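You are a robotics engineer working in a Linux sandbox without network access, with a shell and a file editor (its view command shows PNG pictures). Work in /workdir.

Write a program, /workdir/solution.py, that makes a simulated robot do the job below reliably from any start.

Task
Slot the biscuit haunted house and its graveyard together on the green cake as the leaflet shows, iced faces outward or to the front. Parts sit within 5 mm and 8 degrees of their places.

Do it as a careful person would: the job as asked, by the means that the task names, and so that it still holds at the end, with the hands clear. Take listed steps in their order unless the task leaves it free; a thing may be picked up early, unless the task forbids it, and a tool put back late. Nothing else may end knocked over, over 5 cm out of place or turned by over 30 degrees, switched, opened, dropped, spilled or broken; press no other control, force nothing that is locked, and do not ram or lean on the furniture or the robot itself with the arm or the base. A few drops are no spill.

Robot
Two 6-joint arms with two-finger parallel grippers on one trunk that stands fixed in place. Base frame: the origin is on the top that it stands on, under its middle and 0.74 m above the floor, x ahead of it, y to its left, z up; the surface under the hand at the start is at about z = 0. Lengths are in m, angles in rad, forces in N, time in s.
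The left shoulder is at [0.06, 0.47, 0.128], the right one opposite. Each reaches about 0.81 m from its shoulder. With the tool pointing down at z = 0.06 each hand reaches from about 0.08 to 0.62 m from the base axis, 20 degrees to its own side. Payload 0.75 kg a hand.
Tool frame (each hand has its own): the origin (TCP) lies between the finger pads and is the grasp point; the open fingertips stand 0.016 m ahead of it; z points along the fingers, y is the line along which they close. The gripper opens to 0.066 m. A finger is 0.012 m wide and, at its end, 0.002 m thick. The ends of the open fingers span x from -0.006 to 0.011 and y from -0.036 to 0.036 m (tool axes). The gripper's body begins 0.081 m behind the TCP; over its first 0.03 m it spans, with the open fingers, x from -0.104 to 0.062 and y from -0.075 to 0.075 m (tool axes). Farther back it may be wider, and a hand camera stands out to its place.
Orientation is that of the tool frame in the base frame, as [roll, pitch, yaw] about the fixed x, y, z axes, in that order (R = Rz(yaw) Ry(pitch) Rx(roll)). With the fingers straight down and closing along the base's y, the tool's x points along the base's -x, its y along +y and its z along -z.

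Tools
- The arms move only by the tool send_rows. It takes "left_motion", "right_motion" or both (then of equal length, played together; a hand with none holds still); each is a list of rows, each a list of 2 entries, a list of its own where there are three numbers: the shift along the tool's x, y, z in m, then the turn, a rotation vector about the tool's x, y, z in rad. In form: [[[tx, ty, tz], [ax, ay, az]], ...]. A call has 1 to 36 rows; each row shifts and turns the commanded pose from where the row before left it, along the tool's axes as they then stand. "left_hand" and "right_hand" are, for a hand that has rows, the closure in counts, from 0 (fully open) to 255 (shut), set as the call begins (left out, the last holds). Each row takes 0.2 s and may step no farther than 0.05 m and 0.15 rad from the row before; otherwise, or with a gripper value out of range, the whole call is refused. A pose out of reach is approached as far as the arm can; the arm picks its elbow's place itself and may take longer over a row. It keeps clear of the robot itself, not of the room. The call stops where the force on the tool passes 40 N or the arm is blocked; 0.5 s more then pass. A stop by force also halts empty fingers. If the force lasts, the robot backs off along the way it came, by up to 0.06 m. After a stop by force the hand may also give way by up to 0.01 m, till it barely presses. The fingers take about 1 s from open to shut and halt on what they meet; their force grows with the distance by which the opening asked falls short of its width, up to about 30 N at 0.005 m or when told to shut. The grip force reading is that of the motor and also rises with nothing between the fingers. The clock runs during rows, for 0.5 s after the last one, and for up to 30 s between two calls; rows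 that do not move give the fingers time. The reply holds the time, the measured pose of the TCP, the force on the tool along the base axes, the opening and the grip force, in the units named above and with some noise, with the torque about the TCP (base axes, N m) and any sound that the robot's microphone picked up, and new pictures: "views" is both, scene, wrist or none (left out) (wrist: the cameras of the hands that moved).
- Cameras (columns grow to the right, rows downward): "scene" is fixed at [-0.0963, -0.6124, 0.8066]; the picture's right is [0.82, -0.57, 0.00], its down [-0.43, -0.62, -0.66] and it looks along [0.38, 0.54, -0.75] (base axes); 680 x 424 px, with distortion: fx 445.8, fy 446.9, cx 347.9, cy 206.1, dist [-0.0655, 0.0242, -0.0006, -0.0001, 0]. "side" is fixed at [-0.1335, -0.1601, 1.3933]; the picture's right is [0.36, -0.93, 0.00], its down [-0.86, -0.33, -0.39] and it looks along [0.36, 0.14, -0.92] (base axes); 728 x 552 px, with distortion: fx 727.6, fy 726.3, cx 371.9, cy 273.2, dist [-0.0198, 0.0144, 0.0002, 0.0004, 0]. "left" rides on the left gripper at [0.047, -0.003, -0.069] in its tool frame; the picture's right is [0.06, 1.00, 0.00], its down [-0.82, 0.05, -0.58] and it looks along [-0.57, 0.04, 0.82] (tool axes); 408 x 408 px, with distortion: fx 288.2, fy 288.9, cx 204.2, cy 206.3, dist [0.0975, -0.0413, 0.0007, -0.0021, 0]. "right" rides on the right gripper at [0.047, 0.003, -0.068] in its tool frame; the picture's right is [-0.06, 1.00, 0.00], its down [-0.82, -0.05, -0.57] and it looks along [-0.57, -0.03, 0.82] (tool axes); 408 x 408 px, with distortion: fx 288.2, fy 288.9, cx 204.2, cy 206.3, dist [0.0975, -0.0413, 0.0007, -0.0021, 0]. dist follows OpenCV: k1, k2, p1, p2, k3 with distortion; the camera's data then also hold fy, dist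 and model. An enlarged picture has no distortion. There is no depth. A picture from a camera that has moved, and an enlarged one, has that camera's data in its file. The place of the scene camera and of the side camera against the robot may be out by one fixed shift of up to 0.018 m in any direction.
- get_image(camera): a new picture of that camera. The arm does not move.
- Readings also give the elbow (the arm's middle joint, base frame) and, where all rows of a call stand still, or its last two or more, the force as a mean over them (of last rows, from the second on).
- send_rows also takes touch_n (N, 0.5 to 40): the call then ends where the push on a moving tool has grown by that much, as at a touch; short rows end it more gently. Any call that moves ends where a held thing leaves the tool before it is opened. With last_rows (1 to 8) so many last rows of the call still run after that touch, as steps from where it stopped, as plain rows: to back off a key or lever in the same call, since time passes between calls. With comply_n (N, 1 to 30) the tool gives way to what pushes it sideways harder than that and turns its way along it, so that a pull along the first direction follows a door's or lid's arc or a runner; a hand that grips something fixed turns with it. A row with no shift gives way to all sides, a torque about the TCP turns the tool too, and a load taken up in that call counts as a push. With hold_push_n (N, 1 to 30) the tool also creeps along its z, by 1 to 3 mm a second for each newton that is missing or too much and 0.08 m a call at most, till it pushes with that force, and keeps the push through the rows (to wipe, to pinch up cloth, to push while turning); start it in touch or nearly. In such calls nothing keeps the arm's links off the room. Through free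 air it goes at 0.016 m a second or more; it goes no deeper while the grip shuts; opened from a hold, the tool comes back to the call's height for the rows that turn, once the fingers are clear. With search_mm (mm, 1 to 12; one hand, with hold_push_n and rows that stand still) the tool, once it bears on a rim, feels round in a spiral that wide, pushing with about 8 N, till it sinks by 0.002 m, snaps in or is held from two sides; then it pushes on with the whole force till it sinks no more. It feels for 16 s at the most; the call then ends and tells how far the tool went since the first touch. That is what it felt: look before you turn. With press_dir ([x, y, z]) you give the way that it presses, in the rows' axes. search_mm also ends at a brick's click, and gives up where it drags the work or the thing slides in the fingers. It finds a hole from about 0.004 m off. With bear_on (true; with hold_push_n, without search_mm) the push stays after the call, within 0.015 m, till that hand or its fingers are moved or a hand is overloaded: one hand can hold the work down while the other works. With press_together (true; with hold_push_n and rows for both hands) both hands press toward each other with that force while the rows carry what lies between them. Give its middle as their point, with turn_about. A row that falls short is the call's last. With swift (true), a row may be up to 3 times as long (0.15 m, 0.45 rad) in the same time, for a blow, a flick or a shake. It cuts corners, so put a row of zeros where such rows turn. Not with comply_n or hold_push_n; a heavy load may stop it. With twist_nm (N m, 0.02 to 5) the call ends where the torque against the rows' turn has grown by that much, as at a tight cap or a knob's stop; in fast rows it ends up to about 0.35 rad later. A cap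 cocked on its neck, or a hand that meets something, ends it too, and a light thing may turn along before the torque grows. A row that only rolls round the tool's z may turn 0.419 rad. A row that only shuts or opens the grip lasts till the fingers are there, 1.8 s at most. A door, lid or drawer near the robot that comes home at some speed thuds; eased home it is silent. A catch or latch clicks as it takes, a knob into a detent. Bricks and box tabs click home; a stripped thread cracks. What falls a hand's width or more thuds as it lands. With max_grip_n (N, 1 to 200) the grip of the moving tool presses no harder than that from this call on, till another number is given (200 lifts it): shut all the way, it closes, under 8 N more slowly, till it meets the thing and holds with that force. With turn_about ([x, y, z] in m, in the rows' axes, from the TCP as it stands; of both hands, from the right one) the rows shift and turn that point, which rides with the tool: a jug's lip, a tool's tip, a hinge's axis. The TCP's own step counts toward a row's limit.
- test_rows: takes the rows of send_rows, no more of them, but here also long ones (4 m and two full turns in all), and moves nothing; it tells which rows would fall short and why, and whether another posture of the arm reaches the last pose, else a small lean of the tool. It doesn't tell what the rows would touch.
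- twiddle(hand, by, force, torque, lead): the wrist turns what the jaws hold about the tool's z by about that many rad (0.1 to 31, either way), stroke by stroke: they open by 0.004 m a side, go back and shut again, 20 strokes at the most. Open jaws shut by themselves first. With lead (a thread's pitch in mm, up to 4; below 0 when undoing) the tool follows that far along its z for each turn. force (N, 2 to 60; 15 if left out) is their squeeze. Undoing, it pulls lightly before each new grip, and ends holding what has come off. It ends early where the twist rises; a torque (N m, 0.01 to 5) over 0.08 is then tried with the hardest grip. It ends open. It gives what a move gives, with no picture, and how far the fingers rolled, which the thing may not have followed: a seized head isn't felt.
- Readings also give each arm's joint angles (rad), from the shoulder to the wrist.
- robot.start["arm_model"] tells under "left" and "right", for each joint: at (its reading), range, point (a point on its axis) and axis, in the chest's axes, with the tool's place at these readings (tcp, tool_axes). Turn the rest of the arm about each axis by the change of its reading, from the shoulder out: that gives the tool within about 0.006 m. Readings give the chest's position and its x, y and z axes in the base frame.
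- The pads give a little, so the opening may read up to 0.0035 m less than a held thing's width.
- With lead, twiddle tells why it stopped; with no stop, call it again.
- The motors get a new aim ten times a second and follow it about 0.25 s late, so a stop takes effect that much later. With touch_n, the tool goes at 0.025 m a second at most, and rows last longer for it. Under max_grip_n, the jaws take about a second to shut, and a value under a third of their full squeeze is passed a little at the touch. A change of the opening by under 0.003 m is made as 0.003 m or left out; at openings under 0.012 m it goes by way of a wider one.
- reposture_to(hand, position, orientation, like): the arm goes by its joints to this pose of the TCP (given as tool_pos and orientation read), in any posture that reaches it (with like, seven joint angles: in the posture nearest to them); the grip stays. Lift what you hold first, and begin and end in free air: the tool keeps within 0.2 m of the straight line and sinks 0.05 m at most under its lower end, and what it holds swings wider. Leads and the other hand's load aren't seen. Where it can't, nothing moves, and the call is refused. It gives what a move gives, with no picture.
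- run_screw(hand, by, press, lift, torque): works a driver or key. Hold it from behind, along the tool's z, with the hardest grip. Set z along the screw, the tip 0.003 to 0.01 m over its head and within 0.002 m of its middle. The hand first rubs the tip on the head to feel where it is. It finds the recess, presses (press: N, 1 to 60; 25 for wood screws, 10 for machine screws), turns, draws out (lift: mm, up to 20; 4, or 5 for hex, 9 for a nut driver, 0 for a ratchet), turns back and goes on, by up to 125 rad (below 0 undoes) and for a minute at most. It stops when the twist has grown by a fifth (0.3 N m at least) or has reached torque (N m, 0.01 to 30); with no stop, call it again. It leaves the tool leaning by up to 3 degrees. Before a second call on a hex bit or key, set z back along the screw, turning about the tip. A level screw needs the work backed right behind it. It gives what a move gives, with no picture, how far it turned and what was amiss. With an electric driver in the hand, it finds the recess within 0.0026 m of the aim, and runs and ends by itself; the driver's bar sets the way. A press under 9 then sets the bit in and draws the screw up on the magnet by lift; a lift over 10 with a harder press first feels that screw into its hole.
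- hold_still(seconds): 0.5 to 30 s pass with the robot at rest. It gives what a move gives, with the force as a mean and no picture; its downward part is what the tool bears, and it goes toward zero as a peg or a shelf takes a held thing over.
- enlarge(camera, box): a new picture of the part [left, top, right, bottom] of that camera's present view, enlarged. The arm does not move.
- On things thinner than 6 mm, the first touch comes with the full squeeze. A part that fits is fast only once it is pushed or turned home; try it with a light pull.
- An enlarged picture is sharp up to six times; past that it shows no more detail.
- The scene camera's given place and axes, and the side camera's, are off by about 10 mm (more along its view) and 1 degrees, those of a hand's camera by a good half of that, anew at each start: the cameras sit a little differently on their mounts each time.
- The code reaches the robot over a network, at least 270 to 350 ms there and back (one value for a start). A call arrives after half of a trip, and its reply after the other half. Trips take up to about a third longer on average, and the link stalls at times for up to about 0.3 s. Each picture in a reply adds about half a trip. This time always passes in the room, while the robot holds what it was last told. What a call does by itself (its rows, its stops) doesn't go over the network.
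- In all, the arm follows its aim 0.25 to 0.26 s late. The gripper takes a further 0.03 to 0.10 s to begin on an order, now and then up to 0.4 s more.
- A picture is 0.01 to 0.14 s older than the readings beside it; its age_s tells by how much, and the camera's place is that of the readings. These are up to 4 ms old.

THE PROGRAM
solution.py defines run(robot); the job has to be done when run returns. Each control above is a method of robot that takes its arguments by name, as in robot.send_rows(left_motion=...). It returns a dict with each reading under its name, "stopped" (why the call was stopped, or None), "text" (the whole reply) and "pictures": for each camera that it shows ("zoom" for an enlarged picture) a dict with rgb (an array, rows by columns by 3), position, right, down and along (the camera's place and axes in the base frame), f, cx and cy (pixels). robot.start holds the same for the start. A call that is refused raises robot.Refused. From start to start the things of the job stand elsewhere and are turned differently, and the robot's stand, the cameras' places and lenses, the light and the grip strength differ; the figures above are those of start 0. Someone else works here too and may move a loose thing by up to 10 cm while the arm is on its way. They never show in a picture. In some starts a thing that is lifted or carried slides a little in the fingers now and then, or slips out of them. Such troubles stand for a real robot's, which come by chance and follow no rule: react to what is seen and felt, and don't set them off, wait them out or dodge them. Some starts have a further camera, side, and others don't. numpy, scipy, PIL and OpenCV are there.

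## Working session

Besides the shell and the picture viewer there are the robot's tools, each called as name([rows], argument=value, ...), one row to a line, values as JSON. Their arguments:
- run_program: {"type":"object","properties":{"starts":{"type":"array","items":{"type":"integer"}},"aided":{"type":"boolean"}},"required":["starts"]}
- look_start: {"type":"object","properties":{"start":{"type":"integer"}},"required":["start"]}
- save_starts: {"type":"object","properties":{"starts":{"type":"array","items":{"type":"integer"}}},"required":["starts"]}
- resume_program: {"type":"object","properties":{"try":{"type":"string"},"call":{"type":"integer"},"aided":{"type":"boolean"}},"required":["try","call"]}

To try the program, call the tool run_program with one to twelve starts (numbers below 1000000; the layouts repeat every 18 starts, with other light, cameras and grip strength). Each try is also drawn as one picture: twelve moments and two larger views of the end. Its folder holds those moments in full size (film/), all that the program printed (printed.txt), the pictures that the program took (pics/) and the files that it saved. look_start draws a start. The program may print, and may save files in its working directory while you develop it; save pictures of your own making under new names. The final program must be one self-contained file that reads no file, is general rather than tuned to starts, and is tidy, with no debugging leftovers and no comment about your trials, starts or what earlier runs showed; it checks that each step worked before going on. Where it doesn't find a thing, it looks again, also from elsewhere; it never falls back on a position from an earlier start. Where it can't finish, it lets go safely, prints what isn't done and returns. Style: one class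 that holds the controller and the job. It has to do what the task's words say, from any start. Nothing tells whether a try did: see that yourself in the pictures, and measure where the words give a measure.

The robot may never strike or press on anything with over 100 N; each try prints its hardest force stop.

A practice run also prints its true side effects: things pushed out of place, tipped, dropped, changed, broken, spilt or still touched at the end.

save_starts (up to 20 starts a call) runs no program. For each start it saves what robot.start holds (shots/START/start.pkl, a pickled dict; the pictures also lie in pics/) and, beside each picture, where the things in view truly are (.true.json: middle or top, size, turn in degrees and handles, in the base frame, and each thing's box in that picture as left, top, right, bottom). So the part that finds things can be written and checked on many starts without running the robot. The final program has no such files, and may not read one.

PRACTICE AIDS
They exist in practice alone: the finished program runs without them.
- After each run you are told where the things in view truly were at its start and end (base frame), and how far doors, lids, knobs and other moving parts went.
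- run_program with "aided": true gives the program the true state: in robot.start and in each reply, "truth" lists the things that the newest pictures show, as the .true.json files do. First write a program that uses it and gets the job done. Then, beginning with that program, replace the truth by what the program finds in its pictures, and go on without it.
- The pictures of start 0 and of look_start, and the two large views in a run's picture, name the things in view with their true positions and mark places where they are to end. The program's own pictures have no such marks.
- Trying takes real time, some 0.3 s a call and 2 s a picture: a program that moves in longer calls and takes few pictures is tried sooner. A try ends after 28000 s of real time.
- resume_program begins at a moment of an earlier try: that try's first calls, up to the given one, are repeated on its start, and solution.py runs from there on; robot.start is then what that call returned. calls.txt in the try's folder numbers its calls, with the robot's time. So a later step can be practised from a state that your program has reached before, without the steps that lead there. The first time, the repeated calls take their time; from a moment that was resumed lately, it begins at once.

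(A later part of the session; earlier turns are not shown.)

```bash
cd /workdir/dev; cat src/m_motion*
```

```text
class Builder:
    """Controls both arms and builds the house. A step that fails raises RuntimeError."""

    def __init__(self, robot):
        self.robot = robot
        self.random = np.random.default_rng(0)
        self.arms = self.left, self.right = [self.new_arm(name) for name in ("left", "right")]
        self.cake, self.scene, self.sightings = None, None, []
        self.racks = {}
        self.parts = [Record(kind=kind, shape=SHAPES[kind], rack=side, seat=standing(x, y, 6), pose=None, place=None)
                      for side, seats in SEATS.items() for kind, x, y in seats]
        self.parts.append(Record(kind="pumpkin", shape=SHAPES["pumpkin"], rack=None, pose=None, place=None))

    # ------------------------------------------------------------ arms: state

    def new_arm(self, name):
        """An arm's state. Its errors are the joints' offsets, the camera's and the base's;
        its grip is the tool's pose in the frame of the part that it holds, its load."""
        start = self.robot.start
        shoulder = np.add(start["chest position"], start["arm_model"][name]["point"][1])
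        side = np.sign(shoulder[1])
        arm = Record(name=name, side=side, shoulder=shoulder, errors=np.zeros(17), load=None, grip=None,
                     way_back=None,
                     signs=np.array([-side, 1, 1, -side, 1, -side]), lens=make_view(start["pictures"][name]))
        self.read(arm, start)
        arm.aim = arm.joints + give(arm.joints)[0]
        arm.mount = invert(shifted(chain(arm.joints)[0], shoulder)) @ arm.lens.pose
        return arm

    def read(self, arm, reply):
        """Takes the joint angles from a reply, sharpened by the finer reading of the tool."""
        q = np.delete(reply[arm.name + "_joint angles"], 2) * arm.signs
        T = shifted(chain(q)[0], arm.shoulder)
        R = Rotation.from_euler("xyz", reply[arm.name + "_orientation"]).as_matrix()
        miss = np.r_[reply[arm.name + "_tool_pos"] - T[:3, 3], turn_vector(R @ T[:3, :3].T)]
        J, weight = jacobian(q), np.repeat([50.0, 0.4], 3)
        arm.joints = q + np.linalg.solve(J.T @ (weight[:, None] * J) + np.eye(6), J.T @ (weight * miss))
        arm.gap, arm.squeeze = reply[arm.name + "_finger_gap"], reply[arm.name + "_grasp_force"]

    def other(self, arm):
        return self.right if arm is self.left else self.left

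    def base(self, arm):
        return pose(arm.shoulder) @ twist(np.r_[arm.errors[12:], 0])

    def frames(self, arm, q):
        """Where the upper arm, the forearm and the tool truly are at these joint readings."""
        return [self.base(arm) @ F for F in frames(q + arm.errors[:6])]

    def tool(self, arm, q=None):
        return self.frames(arm, arm.joints if q is None else q)[2]

    def mount(self, arm):
        return arm.mount @ twist(arm.errors[6:12])

    def joints(self, arm, T):
        """The joint readings at which the tool is truly at this pose."""
        return joints_for(invert(self.base(arm)) @ T) - arm.errors[:6]

    def holder(self, part):
        return next((arm for arm in self.arms if arm.load is part), None)

    def where(self, part):
        arm = self.holder(part)
        return self.tool(arm) @ invert(arm.grip) if arm else part.pose

    # ------------------------------------------------------------ arms: moving

    def holds(self, arm):
        return arm.squeeze > 0.4

    def send(self, arm, aims, alarms=15, **options):
        """Sends rows that lead the arm's aim through these joint angles. A light pinch can be
        taken for a lost one; the rows then go on, as long as the fingers still feel their load."""
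        steps = [arm.aim]
        for aim in aims:
            far, turned = apart(frames(steps[-1])[2], frames(aim)[2])
            steps += list(np.linspace(steps[-1], aim, 2 + int(max(far / 0.046, turned / 0.138)))[1:])
        poses = frames(np.array(steps))[2]
        rows = [untwist(step).round(7).reshape(2, 3).tolist() for step in invert(poses[:-1]) @ poses[1:]]
        for first in range(0, len(rows), 36):
            reply = self.robot.send_rows(**{arm.name + "_motion": rows[first:first + 36]}, **options)
            for each in self.arms:
                self.read(each, reply)
            stop = reply["stopped"] or ("out of reach" if "out of reach" in reply["text"] else "")
            arm.aim = arm.joints if reply["stopped"] else steps[min(first + 36, len(rows))]
            self.note("stop", arm.name, stop[:60], [(each.gap * 1e3, each.squeeze) for each in self.arms]) if stop else 0
            if any(each.load and not self.holds(each) for each in self.arms):
                raise RuntimeError("it has slipped out of the fingers")
            row = re.search(r"row (\d+).*left the tool", stop)
            if row and alarms:
                return self.send(arm, steps[first + int(row[1]):] + steps[-1:], alarms - 1)
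            if stop:
                raise RuntimeError(f"the {arm.name} arm stopped: {stop}")

    def follow(self, arm, path, **options):
        """Moves through joint angles, leading each joint by its sag and friction, then lets the
        aim rest where the joints hold still. What is missed corrects the reckoned aim."""
        aims, way, before = [], np.zeros(6), arm.joints
        for q in path:
            sag, friction = give(q)
            way = np.where(abs(q - before) > 1e-5, np.sign(q - before), way)
            aims.append(q + sag + way * friction)
            before = q
        self.send(arm, aims + [aims[-1]] * 2 + [path[-1] + sag], **options)
        arm.aim = arm.aim - 0.6 * (path[-1] - arm.joints)

    def slide(self, arm, *goals, step=0.015):
        """Moves the tool in straight lines through some poses."""
        path, start = [], self.tool(arm)
        for goal in goals:
            far, turned = apart(start, goal)
            count = 1 + int(1.8 * max(far / step, turned / (6 * step)))
            path += [self.joints(arm, blend(start, goal, t)) for t in eased(count)]
            start = goal
        if abs(np.diff([arm.joints] + path, axis=0)).max() > 0.5:
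            raise RuntimeError(f"the {arm.name} arm cannot go straight there")
        needed = abs(path - arm.joints).max(axis=0) > 0.0015
        self.follow(arm, np.where(needed, path, arm.joints))

    def settle(self, arm, goal, frame, within, tries=8):
        """Nudges the fewest joints, again and again, till a frame that rides with the tool is at
        its goal within so many mm along, and mrad about, its axes."""
        scale = np.array(within) * MM
        for attempt in range(tries + 1):
            F = self.tool(arm) @ frame
            miss = untwist(invert(F) @ goal @ frame) / scale
            if abs(miss).max() < 1 + 0.1 * attempt or attempt == tries:
                self.note("settled", arm.name, attempt, miss * within)
                return
            J = np.kron(np.eye(2), F[:3, :3].T) @ jacobian(arm.joints + arm.errors[:6], frame[:3, 3]) / scale[:, None]
            A = J * JOINT_SETS[:, None]
            nudges = np.linalg.solve(A.swapaxes(1, 2) @ A + 400 * np.eye(6), (miss @ A)[..., None])[..., 0]
            risk = JOINT_SETS @ (((J * NUDGE_NOISE) ** 2).sum(axis=0) + 1e-3)
            self.follow(arm, [arm.joints + nudges[np.argmin(length(miss - nudges @ J.T) ** 2 + risk)]])

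    def ask_fingers(self, arm, gap, force=200):
        self.send(arm, [arm.aim], max_grip_n=force, **{arm.name + "_hand": int(round(255 * (1 - gap / WIDE_OPEN)))})

    def set_fingers(self, arm, gap):
        if abs(gap - arm.gap) > 3 * MM:
            self.ask_fingers(arm, gap)

    # ------------------------------------------------------------ arms: keeping clear

    def things(self, *without):
        """The solids of the job that no hand holds."""
        solids = [(CAKE, self.cake)] + [(RACK, T) for T in self.racks.values()]
        return solids + [(part.shape, part.pose) for part in self.parts if part.pose is not None
                         and not self.holder(part) and not any(part is other for other in without)]

    def surroundings(self, *without):
        """All that stands still. Till a rack is found, its whole side is kept clear of."""
        solids = self.things(*without) + [(shape, self.scene @ T) for shape, T in ROOM] + POLE
        return solids + [(RACK_ZONES[side], self.scene) for side in SEATS if side not in self.racks]

    def body(self, arm, q=None, gap=None):
        """The solids of an arm, now or at these joint readings."""
        upper, fore, tool = self.frames(arm, arm.joints if q is None else q)
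        return ([(b, upper) for b in UPPER_BLOCKS] + [(b, fore) for b in FOREARM_BLOCKS]
                + hand_solids(tool, arm.gap if gap is None else gap))

    def loaded_body(self, arm):
        return self.body(arm) + ([(arm.load.shape, self.where(arm.load))] if arm.load else [])

    def room(self, arm, q, solids, gap=None):
        """For a stack of joint readings, how far the arm is from the solids and from itself.
        Without a gap, the hand is as it is now, with its load."""
        upper, fore, tool = self.frames(arm, q)
        balls = hand_balls(arm.gap if gap is None else gap)
        if gap is None and arm.load:
            balls = np.vstack([balls, moved_balls(invert(arm.grip), arm.load.shape.balls)])
        hand = moved_balls(tool, balls)
        links = np.hstack([moved_balls(upper, UPPER_BALLS), moved_balls(fore, FOREARM_BALLS)])
        pedestals = [(b, pose(each.shoulder)) for b in PEDESTAL for each in self.arms]
        itself = np.minimum(
            room_of(moved_balls(invert(upper) @ tool, balls), [(b, HERE) for b in UPPER_BLOCKS], 0.02),
            room_of(moved_balls(invert(fore) @ tool, JUTTING_BALLS), [(FOREARM_BLOCKS[1], HERE)], 0.02) + 5 * MM)
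        return np.min([room_of(hand, solids + pedestals, 0.02), room_of(links, solids, 0.02), itself], axis=0)

    def strain(self, arm, stages, cost, gap, solids, least=2 * MM):
        """Adds to the costs of some choices what the postures and the tight spots of their tool
        poses cost, stage by stage; infinite where one is out of reach or too near something."""
        cost, q = np.array(cost, float), np.zeros((len(stages), len(cost), 6))
        spare, room = np.full((2, len(cost)), 1.0)
        left = np.flatnonzero(np.isfinite(cost))
        for k, poses in enumerate(stages):
            q[k, left] = self.joints(arm, poses[left])
            spare[left] = np.minimum(spare[left], spare_travel(q[k, left]))
            left = left[(spare[left] > 0.03 * (least > 0)) & (abs(q[k, left] - q[0, left]).max(axis=1) < 1.2)]
        for k in range(len(stages)):
            room[left] = np.minimum(room[left], self.room(arm, q[k, left], solids, gap))
            left = left[room[left] > least]
        total = np.full(len(cost), np.inf)
        total[left] = (cost + short_of(spare, 0.4, 0.25) + short_of(room, least + 7 * MM, 4 * MM))[left]
        return total

    def route(self, arm, goal, margin, steady):
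        """Corners of a free way to some joint angles, or None. Next to its ends the way may be
        as tight as they are. On a steady way the load does not swing."""
        solids = self.surroundings() + self.loaded_body(self.other(arm))
        nodes = np.array([arm.joints, goal])
        tight = self.room(arm, nodes, solids) - 1.5 * MM
        steady = steady and arm.load is not None and arm.load.shape.area > 0.003

        def turning(q):
            return swing(arm.load.shape, self.tool(arm, q) @ invert(arm.grip), arm.grip)

        def free(q):
            away = length((q[:, None] - nodes[:2]) * JOINT_TRAVEL)
            clear = self.room(arm, q, solids) > np.minimum((tight + 0.12 * away).min(axis=1), margin)
            return clear & (turning(q) < max(turning(nodes[:2]).max(), 1) + 0.3) if steady else clear

        known = {}
        for spread in (0, 0.03, 0.06, 0.1, 0.15, 0.2):
            if spread:
                share = np.clip(self.random.uniform(-0.3, 1.3, (250, 1)), 0, 1)
                q = arm.joints + share * (goal - arm.joints) + self.random.normal(0, 2 * spread, (250, 6)) * (0, 0, 0, 1, 1, 1)
                tools = shifted(self.tool(arm, q), self.random.normal(spread * Z, 0.7 * spread, (250, 3)))
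                if steady:
                    T = tools @ invert(arm.grip)
                    tools = pose(T[:, :3, 3], about(Z, yaw_of(T) + 90 * DEG)) @ UPRIGHT @ arm.grip
                q = self.joints(arm, tools)
                q = q[spare_travel(q) > 0.05]
                nodes = np.vstack([nodes, q[free(q)][:16]])
            ways = length((nodes[:, None] - nodes) * JOINT_TRAVEL)
            while True:
                costs = ways + 0.03
                for pair, is_free in known.items():
                    costs[pair] *= is_free
                totals, before = dijkstra(costs, indices=0, return_predecessors=True)
                if not np.isfinite(totals[1]):
                    break
                corners = [1]
                while corners[0]:
                    corners.insert(0, before[corners[0]])
                for a, b in zip(corners, corners[1:]):
                    if (a, b) not in known:
                        known[a, b] = free(np.linspace(nodes[a], nodes[b], 3 + int(ways[a, b] / 0.008))).all()
                    if not known[a, b]:
                        break
                else:
                    return nodes[corners]
        return None

    def travel(self, arm, goal, make_room=True):
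        """Moves to joint angles by a free way; the other arm makes room if it has to."""
        other = self.other(arm)
        crowded = make_room and self.room(arm, goal[None], self.loaded_body(other))[0] < 12 * MM
        corners = None if crowded else self.route(arm, goal, 14 * MM, True)
        if corners is None and make_room:
            self.park(other)
            corners = self.route(arm, goal, 14 * MM, True)
        if corners is None:
            corners = self.route(arm, goal, 6 * MM, False)
        if corners is None:
            raise RuntimeError(f"the {arm.name} arm has no free way")
        self.note("travel", arm.name, (self.tool(arm, corners[1:])[:, :3, 3] * 1e3).round().astype(int).tolist())
        path = []
        for start, end in zip(corners, corners[1:]):
            count = 2 + int(1.8 * max(length((end - start) * JOINT_TRAVEL) / 0.04, abs(end - start).max() / 0.14))
            path += [start + (end - start) * t for t in eased(count)]
        self.follow(arm, path)

    def park(self, arm):
        """Takes the arm to its own side, clear of the work."""
        height = 0.33 if arm.load else 0.26
        T = pose((0.35, arm.side * 0.36, height), about(Y, 165 * DEG))
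        if apart(T, self.tool(arm))[0] > 0.02:
            self.travel(arm, self.joints(arm, T), make_room=False)
```

```bash
cd /workdir/dev; cat src/n_look*
```

```text
    # ------------------------------------------------------------ looking

    def look(self, arm, around=None):
        """A picture from the hand's camera, enlarged round some points if they are given, with
        the camera's true pose."""
        box = None
        if around is not None:
            arm.lens.pose = self.tool(arm) @ self.mount(arm)
            pixels, width = project(arm.lens, around), arm.lens.rgb.shape[1]
            finest = width * arm.lens.focal[0] / (2500 * length(around.mean(axis=0) - arm.lens.pose[:3, 3]))
            half = max(np.ptp(pixels, axis=0).max() + 40, finest) / 2
            if half < 0.42 * width:
                middle = np.clip((pixels.min(axis=0) + pixels.max(axis=0)) / 2, half, width - half)
                box = [int(v) for v in (*(middle - half), *(middle + half))]
        if box:
            view = make_view(self.robot.enlarge(camera=arm.name, box=box)["pictures"]["zoom"])
        else:
            view = make_view(self.robot.get_image(camera=arm.name)["pictures"][arm.name])
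        view.arm, view.joints, view.pose = arm, arm.joints, self.tool(arm) @ self.mount(arm)
        view.vague = finger_solids(self.tool(arm), arm.gap) + self.body(self.other(arm))
        return view

    def vantage(self, arm, points, solids, normal=None, facing=0.75, reach=(0.15, 0.34), steep=(12, 70), unlike=()):
        """Joint angles from which the hand's camera sees the first of some sets of points, and if
        it can the others. It faces them along their normal, and from another side than some eyes."""
        count, focus = 3000, points[0].mean(axis=0)
        rise, heading = self.random.uniform(*steep, count) * DEG, self.random.uniform(-math.pi, math.pi, count)
        distance = self.random.uniform(*reach, count)
        R = about(Z, heading) @ about(Y, 90 * DEG + rise) @ about(Z, self.random.uniform(-math.pi, math.pi, count))
        sight = R[..., 2]
        cameras = pose(focus - distance[:, None] * sight, R @ about(X, -14 * DEG))
        tools = cameras @ invert(self.mount(arm))
        cost = 0.6 * (distance / 0.2) ** 2
        if normal is not None:
            cost += short_of(abs(sight @ normal), facing, 0.22)
        for eye in unlike:
            cost += short_of(length(sight - unit(focus - eye)), 0.9, 0.2)
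        q = self.joints(arm, tools)
        cost += length((q - arm.joints) * JOINT_TRAVEL)
        cost[spare_travel(q) < 0.1] = np.inf
        cost[np.argsort(cost)[500:]] = np.inf
        cost = self.strain(arm, [tools], cost, WIDE_OPEN, solids, 11 * MM)
        best = np.argsort(cost)[:min(120, np.isfinite(cost).sum())]
        for k, group in enumerate(points):
            local = apply(invert(cameras[best]), group)
            x, y = local[..., 0] / local[..., 2], local[..., 1] / local[..., 2]
            seen = (abs(x) < 0.66) & (abs(y) < 0.66) & ((y < -0.2) | (abs(x) < 0.33))
            seen &= ~hidden(solids, np.repeat(cameras[best, :3, 3], len(group), axis=0),
                            np.tile(group, (len(best), 1)), -0.7 * MM).reshape(seen.shape)
            cost[best] += (2.5 if k else 7) * (1 - seen.mean(axis=1))
        if not len(best):
            raise RuntimeError(f"the {arm.name} camera cannot get a view")
        best = best[np.argmin(cost[best])]
        self.note("vantage", arm.name, cost[best], distance[best], round(rise[best] / DEG), round(heading[best] / DEG))
        return q[best]

    def look_from(self, arm, q, around=None):
        self.set_fingers(arm, WIDE_OPEN)
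        self.travel(arm, q, make_room=not self.other(arm).load)
        return self.look(arm, around)

    def two_looks(self, arm, points, solids, normal, **options):
        """Pictures of some sets of points from two sides. The hand stays where it faces them."""
        solids, around = self.surroundings() + solids, np.vstack(points)
        facing = self.vantage(arm, points, solids, normal, **options)
        eye = (self.tool(arm, facing) @ self.mount(arm))[:3, 3]
        aside = self.vantage(arm, points, solids, normal, facing=0.45, unlike=[eye], **options)
        return [self.look_from(arm, q, around) for q in (aside, facing)]

    def in_view(self):
        """All solids of the job that may hide one another."""
        return self.things() + [(arm.load.shape, self.where(arm.load)) for arm in self.arms if arm.load]

    def cake_sights(self, view, T):
        return [(view, visible_edges(view, [(CAKE, T)], T, self.in_view()[1:]))]

    def true_up(self, view):
        """Corrects a picture's pose by the cake's edges in it."""
        fit = refine(self.cake_sights(view, self.cake), self.cake, [0.7 * MM] * 3 + [0.002] * 3)
        self.note("true up", view.arm.name, round(fit.support, 2), fit.count, untwist(invert(self.cake) @ fit.pose) * 1e3)
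        view.pose = self.cake @ invert(fit.pose) @ view.pose
        return view

    def fit_part(self, part, views, T, spread, frame=None, prior=None):
        """Fits a part's pose to pictures, starting from T. It may differ from the prior by about the
        spread: mm along, and degrees about, the axes of a frame. Both are T if left out."""
        spread, frame = np.array(spread) * np.repeat([MM, DEG], 3), T if frame is None else frame
        inner, others = invert(frame) @ T, self.things(part)
        prior = frame if prior is None else prior @ invert(inner)

        def sights(F):
            solid = (part.shape, F @ inner)
            return [(view, visible_edges(view, [solid], F, others + [solid])) for view in views]

        def fitted(F):
            F = refine(sights(F), F, spread, (7, 5, 4, 3), prior).pose
            return refine(sights(F), F, spread, (3, 2, 2), prior)

        fits = [fitted(frame)]
        if fits[0].support < 0.72:
            size = length(np.cross(apply(inner, part.shape.balls[:, :3])[:, None], np.eye(3))).max(axis=0)
            turns = grid(*[(axis * 3 * MM / r, int(2.5 * s * r / (3 * MM))) for axis, r, s in zip(np.eye(3), size, spread[3:])])
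            shifts = grid(*[(axis * 2 * MM, int(2.5 * s / (2 * MM))) for axis, s in zip(frame[:3, :3].T, spread)])
            fits.append(fitted(search(sights(frame), [frame @ pose(R=turn(v)) for v in turns], shifts, 2.5)))
        fit = fits[-1] if fits[-1].support > fits[0].support + 0.03 else fits[0]
        self.note("fit", part.kind, [round(f.support, 2) for f in fits], fit.count, untwist(invert(frame) @ fit.pose) * np.repeat([1e3, 1 / DEG], 3))
        fit.pose = fit.pose @ inner
        self.keep("fit", views, part.kind, T, fit.pose, others)
        return fit

    # ------------------------------------------------------------ calibrating

    def calibrate(self):
        """Fits both arms' errors and the cake's pose to all sightings of the cake."""
        spread = np.r_[ARM_SPREAD, ARM_SPREAD, 0.1, 0.1, 0.002, 0.3]
        for _ in range(6):
            known = np.r_[self.left.errors, self.right.errors, 0, 0, self.cake[2, 3] - CAKE_TOP, 0]
            H, g = np.diag(spread ** -2.0), known / spread ** 2
            for seen in self.sightings:
                arm = seen.arm
                camera = self.tool(arm, seen.joints) @ self.mount(arm)
                miss = untwist(invert(self.cake @ seen.camera) @ camera)
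                to_camera = np.kron(np.eye(2), camera[:3, :3].T)
                J, first = np.zeros((6, 38)), 0 if arm is self.left else 17
                J[:, first:first + 6] = to_camera @ jacobian(seen.joints + arm.errors[:6], self.mount(arm)[:3, 3])
                J[:, first + 6:first + 12] = np.eye(6)
                J[:, first + 12:first + 17] = carried(invert(camera) @ pose(arm.shoulder))[:, :5]
                J[:, 34:] = -carried(invert(camera) @ self.cake)[:, [0, 1, 2, 5]]
                seen.misfit = math.sqrt(miss @ seen.weight @ miss / 6)
                weight = seen.weight / (1 + (seen.misfit / 2) ** 2)
                H, g = H + J.T @ weight @ J, g + J.T @ weight @ miss
            step = -np.linalg.solve(H, g)
            self.left.errors, self.right.errors = self.left.errors + step[:17], self.right.errors + step[17:34]
            self.scene = self.cake = self.cake @ flat_pose(*step[34:])

    def add_sighting(self, view, fit):
        """Keeps where a picture puts its camera relative to the cake, and how surely."""
        camera = invert(fit.pose) @ view.pose
        covariance = np.linalg.inv(carried(camera).T @ fit.information @ carried(camera)) + np.diag(VIEW_SPREAD ** 2)
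        if not self.sightings:
            self.cake = flat_pose(*fit.pose[:2, 3], CAKE_TOP, yaw_of(fit.pose))
        self.sightings.append(Record(arm=view.arm, joints=view.joints, camera=camera, weight=np.linalg.inv(covariance)))
        self.calibrate()

    def rough_cake(self, *views):
        """Where the green patch in some pictures puts the cake, or None."""
        masks, grounds = zip(*[from_above(view, np.float32(greenness(view.rgb) > 0.22), CAKE_TOP) for view in views])
        cover, T = match_slab(np.max(masks, axis=0), grounds[0], CAKE, np.arange(-30, 31, 3) * DEG)
        return T if cover > 0.25 else None

    def find_cake(self, view, near):
        """Fits the cake to a hand's picture, though the camera's pose is only roughly known."""
        poses = [near @ turned_at(CAKE_MIDDLE, flat_pose(0, 0, z, yaw))
                 for yaw in np.arange(-15, 16, 2.5) * DEG for z in (-0.02, 0, 0.02)]
        green = Record(**vars(view))
        green.tones = np.clip(greenness(view.rgb), 0, 0.4)
        T = search([(green, visible_edges(view, [(CAKE, near)], near))], poses,
                   grid((4 * MM * X, 15), (4 * MM * Y, 15)), 2.5)
        return self.fit_cake(view, T)

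    def fit_cake(self, view, near):
        """The cake's pose in a picture, or None."""
        T = near
        for reaches in ((9, 7, 5, 4, 3, 2), (3, 2, 2)):
            fit = refine(self.cake_sights(view, T), T, [0.02] * 3 + [0.1] * 3, reaches)
            T = fit.pose
        self.note("cake", view.arm.name, round(fit.support, 2), fit.count, untwist(invert(near) @ fit.pose) * 1e3)
        return fit if fit.support > 0.6 and fit.count > 120 else None

    def cake_view(self, arm, tried):
        """A posture that shows the cake from well above all things, unlike those tried."""
        count, target = 4000, apply(self.cake, CAKE_MIDDLE)
        rise, heading, roll = self.random.uniform((40, -90, -180), (85, 90, 180), (count, 3)).T * DEG
        R = about(Z, heading) @ about(Y, 90 * DEG + rise) @ about(Z, roll)
        tools = pose(target - self.random.uniform(0.27, 0.34, (count, 1)) * R[..., 2], R) @ invert(self.mount(arm))
        q, hand = self.joints(arm, tools), apply(tools, hand_balls(WIDE_OPEN)[:, :3])
        low, high = hand.min(axis=1), hand.max(axis=1)
        q = q[(spare_travel(q) > 0.15) & (abs(q[:, 3]) < 1.3) & (low[:, 2] > 0.21) & (low[:, 0] > 0.1)
              & (high[:, 0] < target[0] + 0.07) & (arm.side * tools[:, 1, 3] > -0.1)]
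        q = q[self.room(arm, q, self.surroundings() + self.body(self.other(arm))) >= 0.02]
        weights = np.array([3, 2, 2, 1.5, 1.5, 0.7])
        if not tried:
            return q[np.argmin(length((q - np.median(q, axis=0)) * weights))]
        return q[np.argmax(length((q[:, None] - np.array(tried)) * weights).min(axis=1))]

    def learn_arms(self):
        """Finds the cake and looks at it from many postures, till both arms are calibrated."""
        self.cake = self.rough_cake(*map(make_view, self.robot.start["pictures"].values()))
        if self.cake is None:
            self.cake = flat_pose(0.36, 0.1, CAKE_TOP, 0)
        self.scene = self.cake
        for arm in self.arms:
            self.park(arm)
        for arm in self.arms:
            tried, seen = [], 0
            while seen < 7:
                if len(tried) == 16:
                    raise RuntimeError("the cake is not to be seen")
                tried.append(self.cake_view(arm, tried))
                self.travel(arm, tried[-1])
                view = self.look(arm)
                near = self.cake if seen else self.rough_cake(view)
                fit = self.find_cake(view, near) if near is not None else None
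                if fit:
                    self.add_sighting(view, fit)
                    seen += 1
            self.note("errors", arm.errors * 1e3, self.cake[:3, 3] * 1e3, yaw_of(self.cake) / DEG, np.array([s.misfit for s in self.sightings]))
            self.park(arm)

    def hone(self, arm):
        """Sharpens an arm's calibration by looks at the cake from close by, all round."""
        for k in range(10):
            middle = apply(self.cake, CAKE_MIDDLE + self.random.uniform(-1, 1, 3) * (0.04, 0.06, 0))
            points, rise = middle + grid((0.04 * X, 1), (0.04 * Y, 1)) + 3 * MM * Z, (25, 45, 65)[k % 3]
            view = self.look_from(arm, self.vantage(arm, [points], self.surroundings(), about(Z, 2 * k) @ X,
                                                    steep=(rise - 8, rise + 8)))
            shifts = grid((1.3 * MM * view.pose[:3, 0], 7), (1.3 * MM * view.pose[:3, 1], 7))
            fit = self.fit_cake(view, search(self.cake_sights(view, self.cake), [self.cake], shifts, 1.6))
            if fit:
                self.add_sighting(view, fit)
        self.note("errors", arm.errors * 1e3, self.cake[:3, 3] * 1e3, yaw_of(self.cake) / DEG, np.array([s.misfit for s in self.sightings if s.arm is arm]))
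        self.park(arm)

    # ------------------------------------------------------------ finding things

    def rack_sights(self, side, view, T):
        members = [(RACK, T)] + [(part.shape, T @ part.seat) for part in self.parts if part.rack == side]
        return [(view, visible_edges(view, members, T, members))]

    def fit_rack(self, side, view, T, least):
        """Fits a rack with its parts to a picture, starting from T; whether it was there."""
        start = T
        for reaches in ((7, 5, 4, 3), (3, 2, 2)):
            fit = refine(self.rack_sights(side, view, T), T, (4 * MM, 4 * MM, 0.5 * MM, 0.001, 0.001, 0.02), reaches)
            T = flat_pose(*fit.pose[:2, 3], 0, yaw_of(fit.pose))
        self.note("rack", side, round(fit.support, 2), fit.count, untwist(invert(start) @ T) * 1e3)
        self.keep("rack", [view], side, start, T, [(RACK, T)] + [(p.shape, T @ p.seat) for p in self.parts if p.rack == side])
        if fit.support < least:
            return False
        self.racks[side] = T
        for part in self.parts:
            if part.rack == side:
                part.pose = T @ part.seat
        return True

    def find_rack(self, side):
        """Looks for the rack on one side of the cake."""
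        arm, eyes = self.left if side == "left" else self.right, []
        near = self.racks.get(side, self.scene @ pose((RACK_ZONES[side].middle - RACK.middle) * (1, 1, 0) - CAKE_TOP * Z))
        poses = [near @ turned_at(RACK.middle, spin(Z, yaw)) for yaw in np.arange(-30, 31, 2) * DEG]
        points = apply(near, RACK.middle + grid((0.06 * X, 2), (0.06 * Y, 2)) + 0.04 * Z)
        for _ in range(4):
            view = self.look_from(arm, self.vantage(arm, [points], self.surroundings(), reach=(0.3, 0.38),
                                                    steep=(50, 75), unlike=eyes))
            T = search(self.rack_sights(side, view, near), poses, grid((4 * MM * X, 27), (4 * MM * Y, 27)), 2.5)
            if self.fit_rack(side, view, T, 0.5):
                return
            eyes.append(view.pose[:3, 3])
        raise RuntimeError(f"the {side} rack is not to be seen")

    def sweep(self, near):
        """Pictures of the table, beginning at one spot and going on outward from there."""
        spots = np.array([0.3, 0, near[2]]) + grid((0.2 * X, 1), (0.18 * Y, 2)) - 0.09 * Y
        for spot in [near, *spots[np.argsort(length(spots - near))]]:
            arm = min([arm for arm in self.arms if not arm.load], key=lambda arm: length(arm.shoulder - spot))
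            points = spot + grid((0.05 * X, 2), (0.05 * Y, 2))
            yield self.look_from(arm, self.vantage(arm, [points], self.surroundings(), reach=(0.25, 0.38), steep=(50, 85)))

    def inspect(self, part, arm, spot):
        """Looks at an orange spot from two sides; the pumpkin's pose if it is there, else None."""
        shape, solids = part.shape, self.surroundings()
        points = spot + grid((0.025 * X, 1), (0.025 * Y, 1), (0.015 * Z, 1))
        views = self.two_looks(arm, [points], [], None, reach=(0.17, 0.3), steep=(35, 70))
        found = [min(orange_spots(view), key=lambda other: length(other - spot), default=None) for view in views]
        self.keep("spot", views, part.kind, pose(spot), pose(spot), [])
        if any(point is None for point in found):
            return None
        centre, miss = crossing(views, np.array(found))
        axes = Rotation.random(3000, random_state=0).as_matrix()
        poses = pose(centre, np.vstack([[UPRIGHT[:3, :3]], axes])) @ pose(-shape.centre)
        poses = poses[abs(room_of(moved_balls(poses, shape.balls), solids)) < 4.5 * MM][:400]
        self.note("spot", spot * 1e3, centre * 1e3, miss * 1e3, len(poses))
        if miss > 4 * MM or not len(poses):
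            return None
        T = likeliest(views, shape, poses, self.things())
        fit = self.fit_part(part, views, T, (2, 2, 2, 6, 1, 6), T @ pose(shape.centre))
        return fit.pose if fit.support > 0.45 else None

    def find_pumpkin(self, part, near):
        tried = []
        for view in self.sweep(near):
            for spot in orange_spots(view):
                known = hidden(self.surroundings(), view.pose[:3, 3], spot[None], 2 * MM)[0]
                if not known and sum(length(spot - other) < 0.02 for other in tried) < 2:
                    tried.append(spot)
                    part.pose = self.inspect(part, view.arm, spot)
                    if part.pose is not None:
                        self.note("pumpkin", apply(part.pose, part.shape.centre) * 1e3, part.pose[:3, 1])
                        return
        raise RuntimeError("it is nowhere to be seen")
```

```bash
cd /workdir/dev; cat src/p_job* src/q_steps*; cat dbg.py
```

```text
    # ------------------------------------------------------------ planning

    def opening(self, part, leaving=False):
        """How wide the fingers stand when they go in on a part, or when they leave it."""
        return 44 * MM if part.shape.round else 14 * MM if leaving else 22 * MM

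    def goals(self, place):
        """The poses that a place stands for, moved along with the parts that carry it."""
        carriers = [part for part in self.parts if part.kind in place.on]
        goals = [self.cake @ T for T in place.poses]
        if not carriers:
            return goals
        seat = place.poses[0][2, 3] * Y + 0.03 * Y
        meant = np.array([apply(self.cake @ part.place.poses[0], seat) for part in carriers])
        found = np.array([apply(part.pose, seat) for part in carriers])
        yaw = 0.0
        if len(carriers) == 2:
            yaw = np.cross(unit(meant[1] - meant[0]), unit(found[1] - found[0]))[2]
        motion = pose((found - meant).mean(axis=0)) @ turned_at(meant.mean(axis=0), spin(Z, yaw))
        return [motion @ T for T in goals]

    def above(self, place, goal, lift):
        """A part's pose on its way down; it is skewed till shortly before it engages."""
        skew = place.skew * (lift > place.mouth + 6 * MM)
        return shifted(turned_at(goal[:3, 3], spin(Z, skew)) @ goal @ place.release, lift * Z)

    def taking_cost(self, arm, part, grips, cost):
        T, out = part.pose @ grips, way_out(part.shape, grips)
        stages = [T, drawn_back(T, out), drawn_back(T, out / 2), shifted(T, 0.05 * Z)]
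        return self.strain(arm, stages, cost + leverage(part.shape, part.pose, grips), self.opening(part),
                           self.surroundings(part))

    def putting_cost(self, arm, part, place, goal, grips, cost, least=2 * MM):
        T, out = goal @ place.release @ grips, way_out(part.shape, grips)
        stages = [T, drawn_back(T, out), drawn_back(T, out / 2)]
        stages += [self.above(place, goal, lift) @ grips for lift in np.linspace(place.clear, place.mouth + 8 * MM, 3)]
        return self.strain(arm, stages, cost + leverage(part.shape, goal @ place.release, grips), self.opening(part, True),
                           self.surroundings(part), least)

    def plan_handover(self, part, giver, first, first_cost, second, second_cost):
        """The best grips for both hands, and a pose of the part at which both can hold it."""
        taker, gap, best = self.other(giver), self.opening(part), Record(cost=np.inf)
        a, b = [self.random.permutation(np.argsort(cost)[:min(1500, np.isfinite(cost).sum())])[:250]
                for cost in (first_cost, second_cost)]
        a, b = [index.ravel() for index in np.meshgrid(a, b)]
        cosine = (first[a, :3, 2] * second[b, :3, 2]).sum(axis=1)
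        cost = first_cost[a] + second_cost[b] + short_of(cosine, -0.5, 0.5)
        order = np.argsort(np.where(cosine < 0.4, cost, np.inf))[:min(6000, (cosine < 0.4).sum())]
        a, b, cost = a[order], b[order], cost[order]
        room = room_of(moved_balls(invert(first[a]) @ second[b], hand_balls(gap)), hand_solids(HERE, gap), 0.015)
        cost = np.where(room > 4 * MM, cost + short_of(room, 12 * MM, 5 * MM), np.inf)
        solids, count = self.surroundings(part), 300
        for k in np.argsort(cost)[:min(12, np.isfinite(cost).sum())]:
            if cost[k] > best.cost:
                break
            A, B = first[a[k]], second[b[k]]
            down = unit(A[:3, 2] + B[:3, 2])
            across = unit(A[:3, 2] - B[:3, 2]) * -giver.side
            level = pose(R=np.array([np.cross(across, -down), across, -down])) @ pose(-part.shape.centre)
            yaw, roll = self.random.uniform(-1, 1, (2, count)) * [[1.2], [0.7]]
            T = pose(self.random.uniform((0.16, -0.15, 0.1), (0.38, 0.15, 0.3), (count, 3))) @ spin(Z, yaw) @ spin(X, roll) @ level
            total = cost[k] + (leverage(part.shape, T, A) + leverage(part.shape, T, B)) / 2 + 3 * T[:, 2, 3]
            total[room_of(moved_balls(T, part.shape.balls), solids) < 0.03] = np.inf
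            for arm, G in ((giver, A), (taker, B)):
                total = self.strain(arm, [T @ G, drawn_back(T @ G, way_out(part.shape, G))], total, gap, solids, 12 * MM)
            for n in np.argsort(total)[:4]:
                body = self.body(giver, self.joints(giver, T[n] @ A), gap)
                if total[n] < best.cost and self.room(taker, self.joints(taker, T[n] @ B)[None], body, gap)[0] > 4 * MM:
                    best = Record(cost=total[n], arm=giver, grip=A, meeting=T[n], second=B)
        best.cost += HANDOVER_COST
        return best

    def plan(self, part, place):
        """The cheapest way to take a part to a place: an arm and its grip, and either the goal, or
        a meeting with the other hand and that hand's grip. The other hand puts it in its place, or
        else holds it for the first to take anew."""
        grips, quality = random_grips(part.shape, self.random)
        holder = self.holder(part)
        if holder:
            firsts = [(holder, holder.grip[None], np.zeros(1))]
        else:
            firsts = [(arm, grips, self.taking_cost(arm, part, grips, quality)) for arm in self.arms]
        firsts = [first for first in firsts if np.isfinite(first[2]).any()]
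        best, goals = Record(cost=np.inf, meeting=None), self.goals(place)
        for arm, first, cost in firsts:
            for k, goal in enumerate(goals):
                total = self.putting_cost(arm, part, place, goal, first, cost, -1.5 * MM if holder else 2 * MM)
                if total.min() < best.cost:
                    best = Record(cost=total.min(), arm=arm, grip=first[total.argmin()], meeting=None, goal=k)
        for arm, first, cost in firsts:
            if best.cost > cost.min() + HANDOVER_COST + 3:
                last = np.min([self.putting_cost(self.other(arm), part, place, goal, grips, quality) for goal in goals], axis=0)
                best = min(best, self.plan_handover(part, arm, first, cost, grips, last), key=lambda plan: plan.cost)
        for arm, first, cost in firsts:
            if not np.isfinite(best.cost):
                last = np.min([self.putting_cost(arm, part, place, goal, grips, quality) for goal in goals], axis=0)
                cosine = grips[:, :3, 2] @ grips[last.argmin(), :3, 2]
                relay = np.where(cosine < 0.1, quality + short_of(-cosine, 0.3, 0.3) + last.min() + HANDOVER_COST, np.inf)
                best = self.plan_handover(part, arm, first, cost, grips, relay)
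        return best

    # ------------------------------------------------------------ handling a part

    def outline_points(self, part, T):
        return apply(T, part.shape.balls[:, :3])

    def close_on(self, arm, part):
        """Pinches a part lightly. Fingers that meet a biscuit at speed dent it, so they are first
        set to a narrow range of openings, from which one short, slow stroke ends just on it."""
        if part.shape.round:
            self.ask_fingers(arm, 36 * MM)
            self.ask_fingers(arm, 0, GENTLE_GRIP)
            self.send(arm, [arm.aim] * 6)
            self.note("closed", part.kind, 0, arm.gap * 1e3, arm.squeeze)
            if arm.gap < 20 * MM:
                raise RuntimeError("the fingers did not close on it")
            return
        enough, empty = SURE_GRIP + 60 * part.shape.area, 0
        for attempt in range(40):
            if arm.squeeze < 0.8 or arm.gap > BESIDE_BISCUIT:
                self.ask_fingers(arm, BESIDE_BISCUIT)
            self.ask_fingers(arm, RUN_UP + self.random.uniform(-0.2, 0.2) * MM)
            start = arm.gap
            self.note("missed", start * 1e3) if abs(arm.gap - RUN_UP) >= (0.22 + 0.01 * attempt) * MM else 0
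            if abs(arm.gap - RUN_UP) < (0.22 + 0.01 * attempt) * MM:
                self.ask_fingers(arm, arm.gap - PINCH_STROKE, GENTLE_GRIP)
                self.send(arm, [arm.aim] * 2, max_grip_n=200)
                self.note("closed", part.kind, start * 1e3, arm.gap * 1e3, arm.squeeze)
                if arm.squeeze >= max(enough, SURE_GRIP):
                    return
                enough, empty = enough - 0.1, empty + (arm.gap < 5.7 * MM and not self.holds(arm))
                if empty == 2:
                    break
        raise RuntimeError("the fingers did not close on it")

    def check_grip(self, arm, views, spread, afresh=False):
        """Measures how the load lies in the fingers, within a spread in the tool's axes; gives how
        far that was off. Afresh, it is expected to lie flat between them."""
        part, tool = arm.load, self.tool(arm)
        before = tool @ invert(arm.grip)
        prior = tool @ invert(squared(arm.grip)) if afresh and not part.shape.round else None
        fit = self.fit_part(part, views, before, spread, tool @ pose(PINCH), prior)
        if fit.support < 0.4 or fit.count < 25:
            raise RuntimeError("it is not to be seen in the fingers")
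        arm.grip = invert(fit.pose) @ tool
        self.note("grip", arm.squeeze, untwist(invert(pose(PINCH)) @ invert(arm.grip) @ squared(arm.grip) @ pose(PINCH))[[1, 3, 5]] * (1e3, 1 / DEG, 1 / DEG))
        return length(self.outline_points(part, fit.pose) - self.outline_points(part, before)).max()

    def pinch(self, arm, part, grip):
        """Goes in from the drawn-back pose and shuts the fingers lightly on the part."""
        at = self.where(part)
        goal, start = at @ grip, drawn_back(at @ grip, way_out(part.shape, grip))
        self.settle(arm, start, pose(PINCH), (3, 2, 4, 25, 25, 25), 3)
        arm.way_back = start
        self.slide(arm, goal)
        self.settle(arm, goal, pose(PINCH), (1.3, 0.6, 1.3, 15, 20, 15), 6)
        grip = invert(at) @ self.tool(arm)
        self.close_on(arm, part)
        return grip if part.shape.round else squared(grip)

    def let_go(self, arm):
        """Opens the fingers and draws them off the part."""
        part = arm.load
        part.pose, arm.way_back = self.where(part), drawn_back(self.tool(arm), way_out(part.shape, arm.grip))
        arm.load = None
        self.set_fingers(arm, self.opening(part, True))
        self.go_back(arm)

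    def go_back(self, arm):
        goal, arm.way_back = arm.way_back, None
        self.slide(arm, goal)

    def take(self, arm, part, grip):
        """Picks a part up, after a last look from close by."""
        self.set_fingers(arm, self.opening(part))
        self.travel(arm, self.joints(arm, drawn_back(part.pose @ grip, way_out(part.shape, grip))))
        view = self.look(arm)
        if part.rack and not self.fit_rack(part.rack, view, self.racks[part.rack], 0.38):
            self.find_rack(part.rack)
            raise RuntimeError("its rack is not where it was")
        spread = (1.5, 1.5, 1.5, 2, 1, 2) if part.shape.round else (1.5, 0.5, 1.0, 3, 1, 0.5)
        fit = self.fit_part(part, [view], part.pose, spread)
        if fit.support < 0.4:
            part.last, part.pose = part.pose, part.pose if part.rack else None
            raise RuntimeError("it is not where it was")
        part.pose = fit.pose
        arm.grip, arm.load, part.rack = self.pinch(arm, part, grip), part, None
        T = self.tool(arm)
        arm.way_back = None
        self.slide(arm, shifted(T, 20 * MM * Z), step=6 * MM)
        self.slide(arm, shifted(T, 50 * MM * Z))

    def hand_over(self, giver, meeting, grip):
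        """Passes the load to the other hand, which takes it with this grip."""
        part, taker = giver.load, self.other(giver)
        self.travel(giver, self.joints(giver, meeting @ giver.grip))
        points = self.outline_points(part, self.where(part))
        views = self.two_looks(taker, [points], self.loaded_body(giver), self.face(part, meeting), steep=(0, 60))
        self.check_grip(giver, views, (3, 1.5, 3, 3, 10, 1), afresh=True)
        goal, gap = self.where(part) @ grip, self.opening(part)
        if not np.isfinite(self.strain(taker, [goal[None]], [0], gap, self.body(giver, gap=gap), 0)[0]):
            raise RuntimeError("the hands would meet")
        self.set_fingers(taker, gap)
        self.travel(taker, self.joints(taker, drawn_back(goal, way_out(part.shape, grip))), make_room=False)
        taker.grip = self.pinch(taker, part, grip)
        taker.load, taker.way_back = part, None
        self.let_go(giver)

    def face(self, part, T):
        return None if part.shape.round else T[:3, 2]

    def post_watcher(self, arm, place, goal):
        """Measures the load and what will carry it, and leaves the free hand where it sees the load
        go into its place. Gives the points to watch."""
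        part = arm.load
        mouth = self.above(place, goal, place.mouth + 3 * MM)
        tools = [self.tool(arm), mouth @ arm.grip, goal @ place.release @ arm.grip]
        tools.append(drawn_back(tools[-1], way_out(part.shape, arm.grip)))
        solids = [(part.shape, mouth)] + [s for T in tools for s in self.body(arm, self.joints(arm, T), self.opening(part))]
        edges = apply(self.cake, CAKE.edges[:, :3])
        nearby = edges[np.argsort(length(edges - goal[:3, 3]))[:120:6]] + 2 * MM * Z
        points = [self.outline_points(part, mouth), nearby, self.outline_points(part, self.where(part))]
        views = [self.true_up(view) for view in self.two_looks(self.other(arm), points, solids, self.face(part, goal))]
        for carrier in self.parts:
            if carrier.kind in place.on:
                meant = self.cake @ carrier.place.poses[0]
                carrier.pose = self.fit_part(carrier, views, carrier.pose, (0.3, 0.3, 0.3, 0.7, 0.3, 0.2), prior=meant).pose
        self.check_grip(arm, views, (3, 0.5, 3, 3, 10, 0.7), afresh=True)
        return np.vstack([points[0], nearby, self.outline_points(part, goal)])

    def put(self, arm, place, choice):
        """Lowers the load into its place, lets go, and checks that it sits there."""
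        part, goal = arm.load, self.goals(place)[choice]

        def at(lift):
            return self.above(place, goal, lift) @ arm.grip

        def bring(lift, within, step=8 * MM):
            self.slide(arm, at(lift), step=step)
            self.settle(arm, at(lift), invert(arm.grip), within)

        def height():
            return (self.where(part) - goal @ place.release)[2, 3]

        def watch():
            return [self.true_up(self.look(self.other(arm), around))]

        def slipped():
            return self.check_grip(arm, watch(), (2, 0.25, 2, 0.5, 3, 0.3)) > 1.5 * MM

        self.travel(arm, self.joints(arm, at(place.clear)))
        around = self.post_watcher(arm, place, goal)
        goal = self.goals(place)[choice]
        if not np.isfinite(self.putting_cost(arm, part, place, goal, arm.grip[None], [0], -1.5 * MM)[0]):
            raise RuntimeError("it has shifted in the fingers")
        arm.way_back = at(place.clear)
        bring(place.clear, (2, 4, 2, 20, 20, 20))
        if place.skew:
            self.slide(arm, at(place.mouth + 8 * MM))
            slipped()
            bring(place.mouth + 8 * MM, (0.6, 1.5, 0.9, 15, 20, 8))
        for _ in range(3):
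            self.slide(arm, at(place.mouth + 4 * MM), step=6 * MM)
            if not slipped():
                break
        foot = invert(arm.grip)
        entry = self.joints(arm, at(place.mouth - 1 * MM))
        rise = np.eye(6)[1] / jacobian(entry + arm.errors[:6], foot[:3, 3])[2, 1]
        self.settle(arm, self.tool(arm, entry + 3.2 * MM * rise), foot, (0.4, 0.9, 0.4, 10, 8, 8))
        for depth in (5.5 * MM, 7 * MM):
            drop = place.mouth - depth - height()
            self.follow(arm, [arm.joints + t * drop * rise for t in eased(4)])
            blocked = slipped()
            self.note("found", untwist(invert(goal @ place.release) @ self.where(part)) * 1e3)
            if height() < place.mouth - (1.8 if blocked else 3) * MM:
                break
            if blocked:
                raise RuntimeError("it does not go in")
        for _ in range(3 + int(place.mouth / 0.02)):
            if height() < 2.5 * MM and (part.shape.round or apart(self.where(part), goal @ place.release)[1] < 2 * DEG):
                break
            bring(max(height() - 0.022, 1 * MM), (1.0, 1.0, 1.0, 15, 15, 15), 5 * MM)
            slipped()
            self.note("found", untwist(invert(goal @ place.release) @ self.where(part)) * 1e3)
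        if height() > place.mouth - 3 * MM:
            raise RuntimeError("it does not go in")
        self.let_go(arm)
        fit = self.fit_part(part, watch(), goal, (1.5, 2, 0.5, 2, 1, 2))
        off, askew = apart(fit.pose, goal, part.shape.centre)
        self.note("PLACED", part.kind, fit.support, untwist(invert(goal) @ fit.pose) * np.repeat([1e3, 1 / DEG], 3))
        part.pose = fit.pose
        if fit.support < 0.45 or off > 3.5 * MM or (askew > 5 * DEG and not part.shape.round):
            raise RuntimeError("it does not sit right")
        part.place = place

    # ------------------------------------------------------------ the job

    def recover(self):
        """After trouble: notes what has left the fingers, and backs out of tight spots."""
        for arm in self.arms:
            if arm.load and not self.holds(arm):
                arm.load.last, arm.load.pose, arm.load = self.where(arm.load), None, None
            if arm.way_back is not None:
                if not arm.load:
                    self.set_fingers(arm, max(arm.gap, 22 * MM))
                self.go_back(arm)

    def carry(self, part, place):
        """Takes a part from wherever it is to a place."""
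        if part.pose is None:
            if not part.shape.round:
                raise RuntimeError("lost")
            self.find_pumpkin(part, np.r_[part.last[:2, 3], 25 * MM])
        for _ in range(4):
            plan = self.plan(part, place)
            self.note("plan", part.kind, plan.cost, *([plan.arm.name, "handover" if plan.meeting is not None else "", apply(plan.grip, PINCH) * 1e3, plan.grip[:3, 2]] if np.isfinite(plan.cost) else []))
            if not np.isfinite(plan.cost):
                break
            if not self.holder(part):
                self.take(plan.arm, part, plan.grip)
            if plan.meeting is None:
                return self.put(plan.arm, place, plan.goal)
            self.hand_over(plan.arm, plan.meeting, plan.second)
        raise RuntimeError("no grip takes it there")

    def fill(self, place):
        """Brings a part of the right kind to a place; whether that worked."""
        part = None
        for _ in range(6):
            try:
                self.recover()
                if part is None or part.rack:
                    part = self.choose(place)
                self.carry(part, place)
                return True
            except RuntimeError as trouble:
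                self.note("TROUBLE", place.kind, trouble)
                print(f"{place.kind}: {trouble}")
        return False

    def choose(self, place):
        """The part for a place that leaves the easiest ways for the others of its kind."""
        spare = [part for part in self.parts if part.kind == place.kind and not part.place]
        spare = [part for part in spare if part.pose is not None] or spare[:1]
        if len(spare) == 1:
            return spare[0]
        places = [place] + [later for later in LEAFLET if later.kind == place.kind and later is not place][1 - len(spare):]
        costs = np.array([[self.plan(part, later).cost for part in spare] for later in places])
        self.note("choose", costs.round(1).tolist())
        costs = np.vstack([np.minimum(costs[0], 1000), np.minimum(costs[1:], 25)])
        return spare[linear_sum_assignment(costs + self.random.uniform(0, 1, costs.shape))[1][0]]

    def prepare(self):
        """Calibrates the arms and finds the things of the job."""
        self.learn_arms()
        for side in SEATS:
            self.find_rack(side)
        self.find_pumpkin(self.parts[-1], apply(self.racks["right"], RACK.middle + 14 * MM * Z))
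        for arm in self.arms:
            self.hone(arm)


# ======== development only
import pickle, traceback, time, os
np.set_printoptions(precision=2, suppress=True, linewidth=220)
_LOG = open('log.txt', 'w'); _KEEP = open('keep.pkl', 'wb'); _T0 = time.time()
def _note(self, *a):
    print(getattr(self, 'calls', 0), *[round(float(x), 3) if isinstance(x, (float, np.floating)) else x for x in a], file=_LOG, flush=True)
Builder.note = _note
class Spy:
    def __init__(s, robot):
        s.r = robot; s.start = robot.start; s.Refused = robot.Refused; s.n = 0; s.last = dict(robot.start); s.b = None; s.pics = 0; s.t = 0
    def __getattr__(s, name):
        def call(**k):
            t = time.time(); r = getattr(s.r, name)(**k); s.t += time.time() - t; s.n += 1; s.last.update(r)
            if r.get('pictures'): s.pics += 1
            if s.b is not None:
                s.b.calls = s.n
                odd = [l for l in r['text'].split('\n') if any(w in l.lower() for w in ('sound', 'heard', 'blocked', 'leant', 'thud', 'crack', 'left the')) and 'none' not in l.lower()]
                key = [''.join(c for c in l if not c.isdigit()) for l in odd]
                if odd and key != s.__dict__.get('key'): s.b.note('TEXT', odd)
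                s.key = key
            return r
        return call
_IDS = {id(v): k for k, v in SHAPES.items()}; _IDS[id(CAKE)] = 'cake'; _IDS[id(RACK)] = 'rack'
for _k, _v in enumerate(FINGER_BLOCKS + HAND_BLOCKS + UPPER_BLOCKS + FOREARM_BLOCKS): _IDS[id(_v)] = _k
def _named(solids): return [(_IDS[id(s)], T) for s, T in solids]
def _keep(self, tag, views, name, prior, result, others):
    V = []
    for v in views:
        d = {a: b for a, b in vars(v).items() if a in ('pose', 'focal', 'centre', 'dist')}
        d.update(jpg=cv2.imencode('.png', v.rgb.astype(np.uint8))[1], vague=_named(v.vague), arm=getattr(getattr(v, 'arm', None), 'name', '')); V.append(d)
    pickle.dump(dict(tag=tag, call=getattr(self, 'calls', 0), views=V, name=name, prior=prior, result=result, others=_named(others), cake=self.cake), _KEEP); _KEEP.flush()
Builder.keep = _keep
def make(robot):
    spy = Spy(robot); b = Builder(spy); spy.b = b; return b
def things(robot):
    t = robot.start['truth']; return t['things'] if isinstance(t, dict) else t
def finish(b):
    print('calls', b.robot.n, 'pics', b.robot.pics, 'robot s', round(b.robot.t), 'all s', round(time.time() - _T0), 'cpu', round(time.process_time()))
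```

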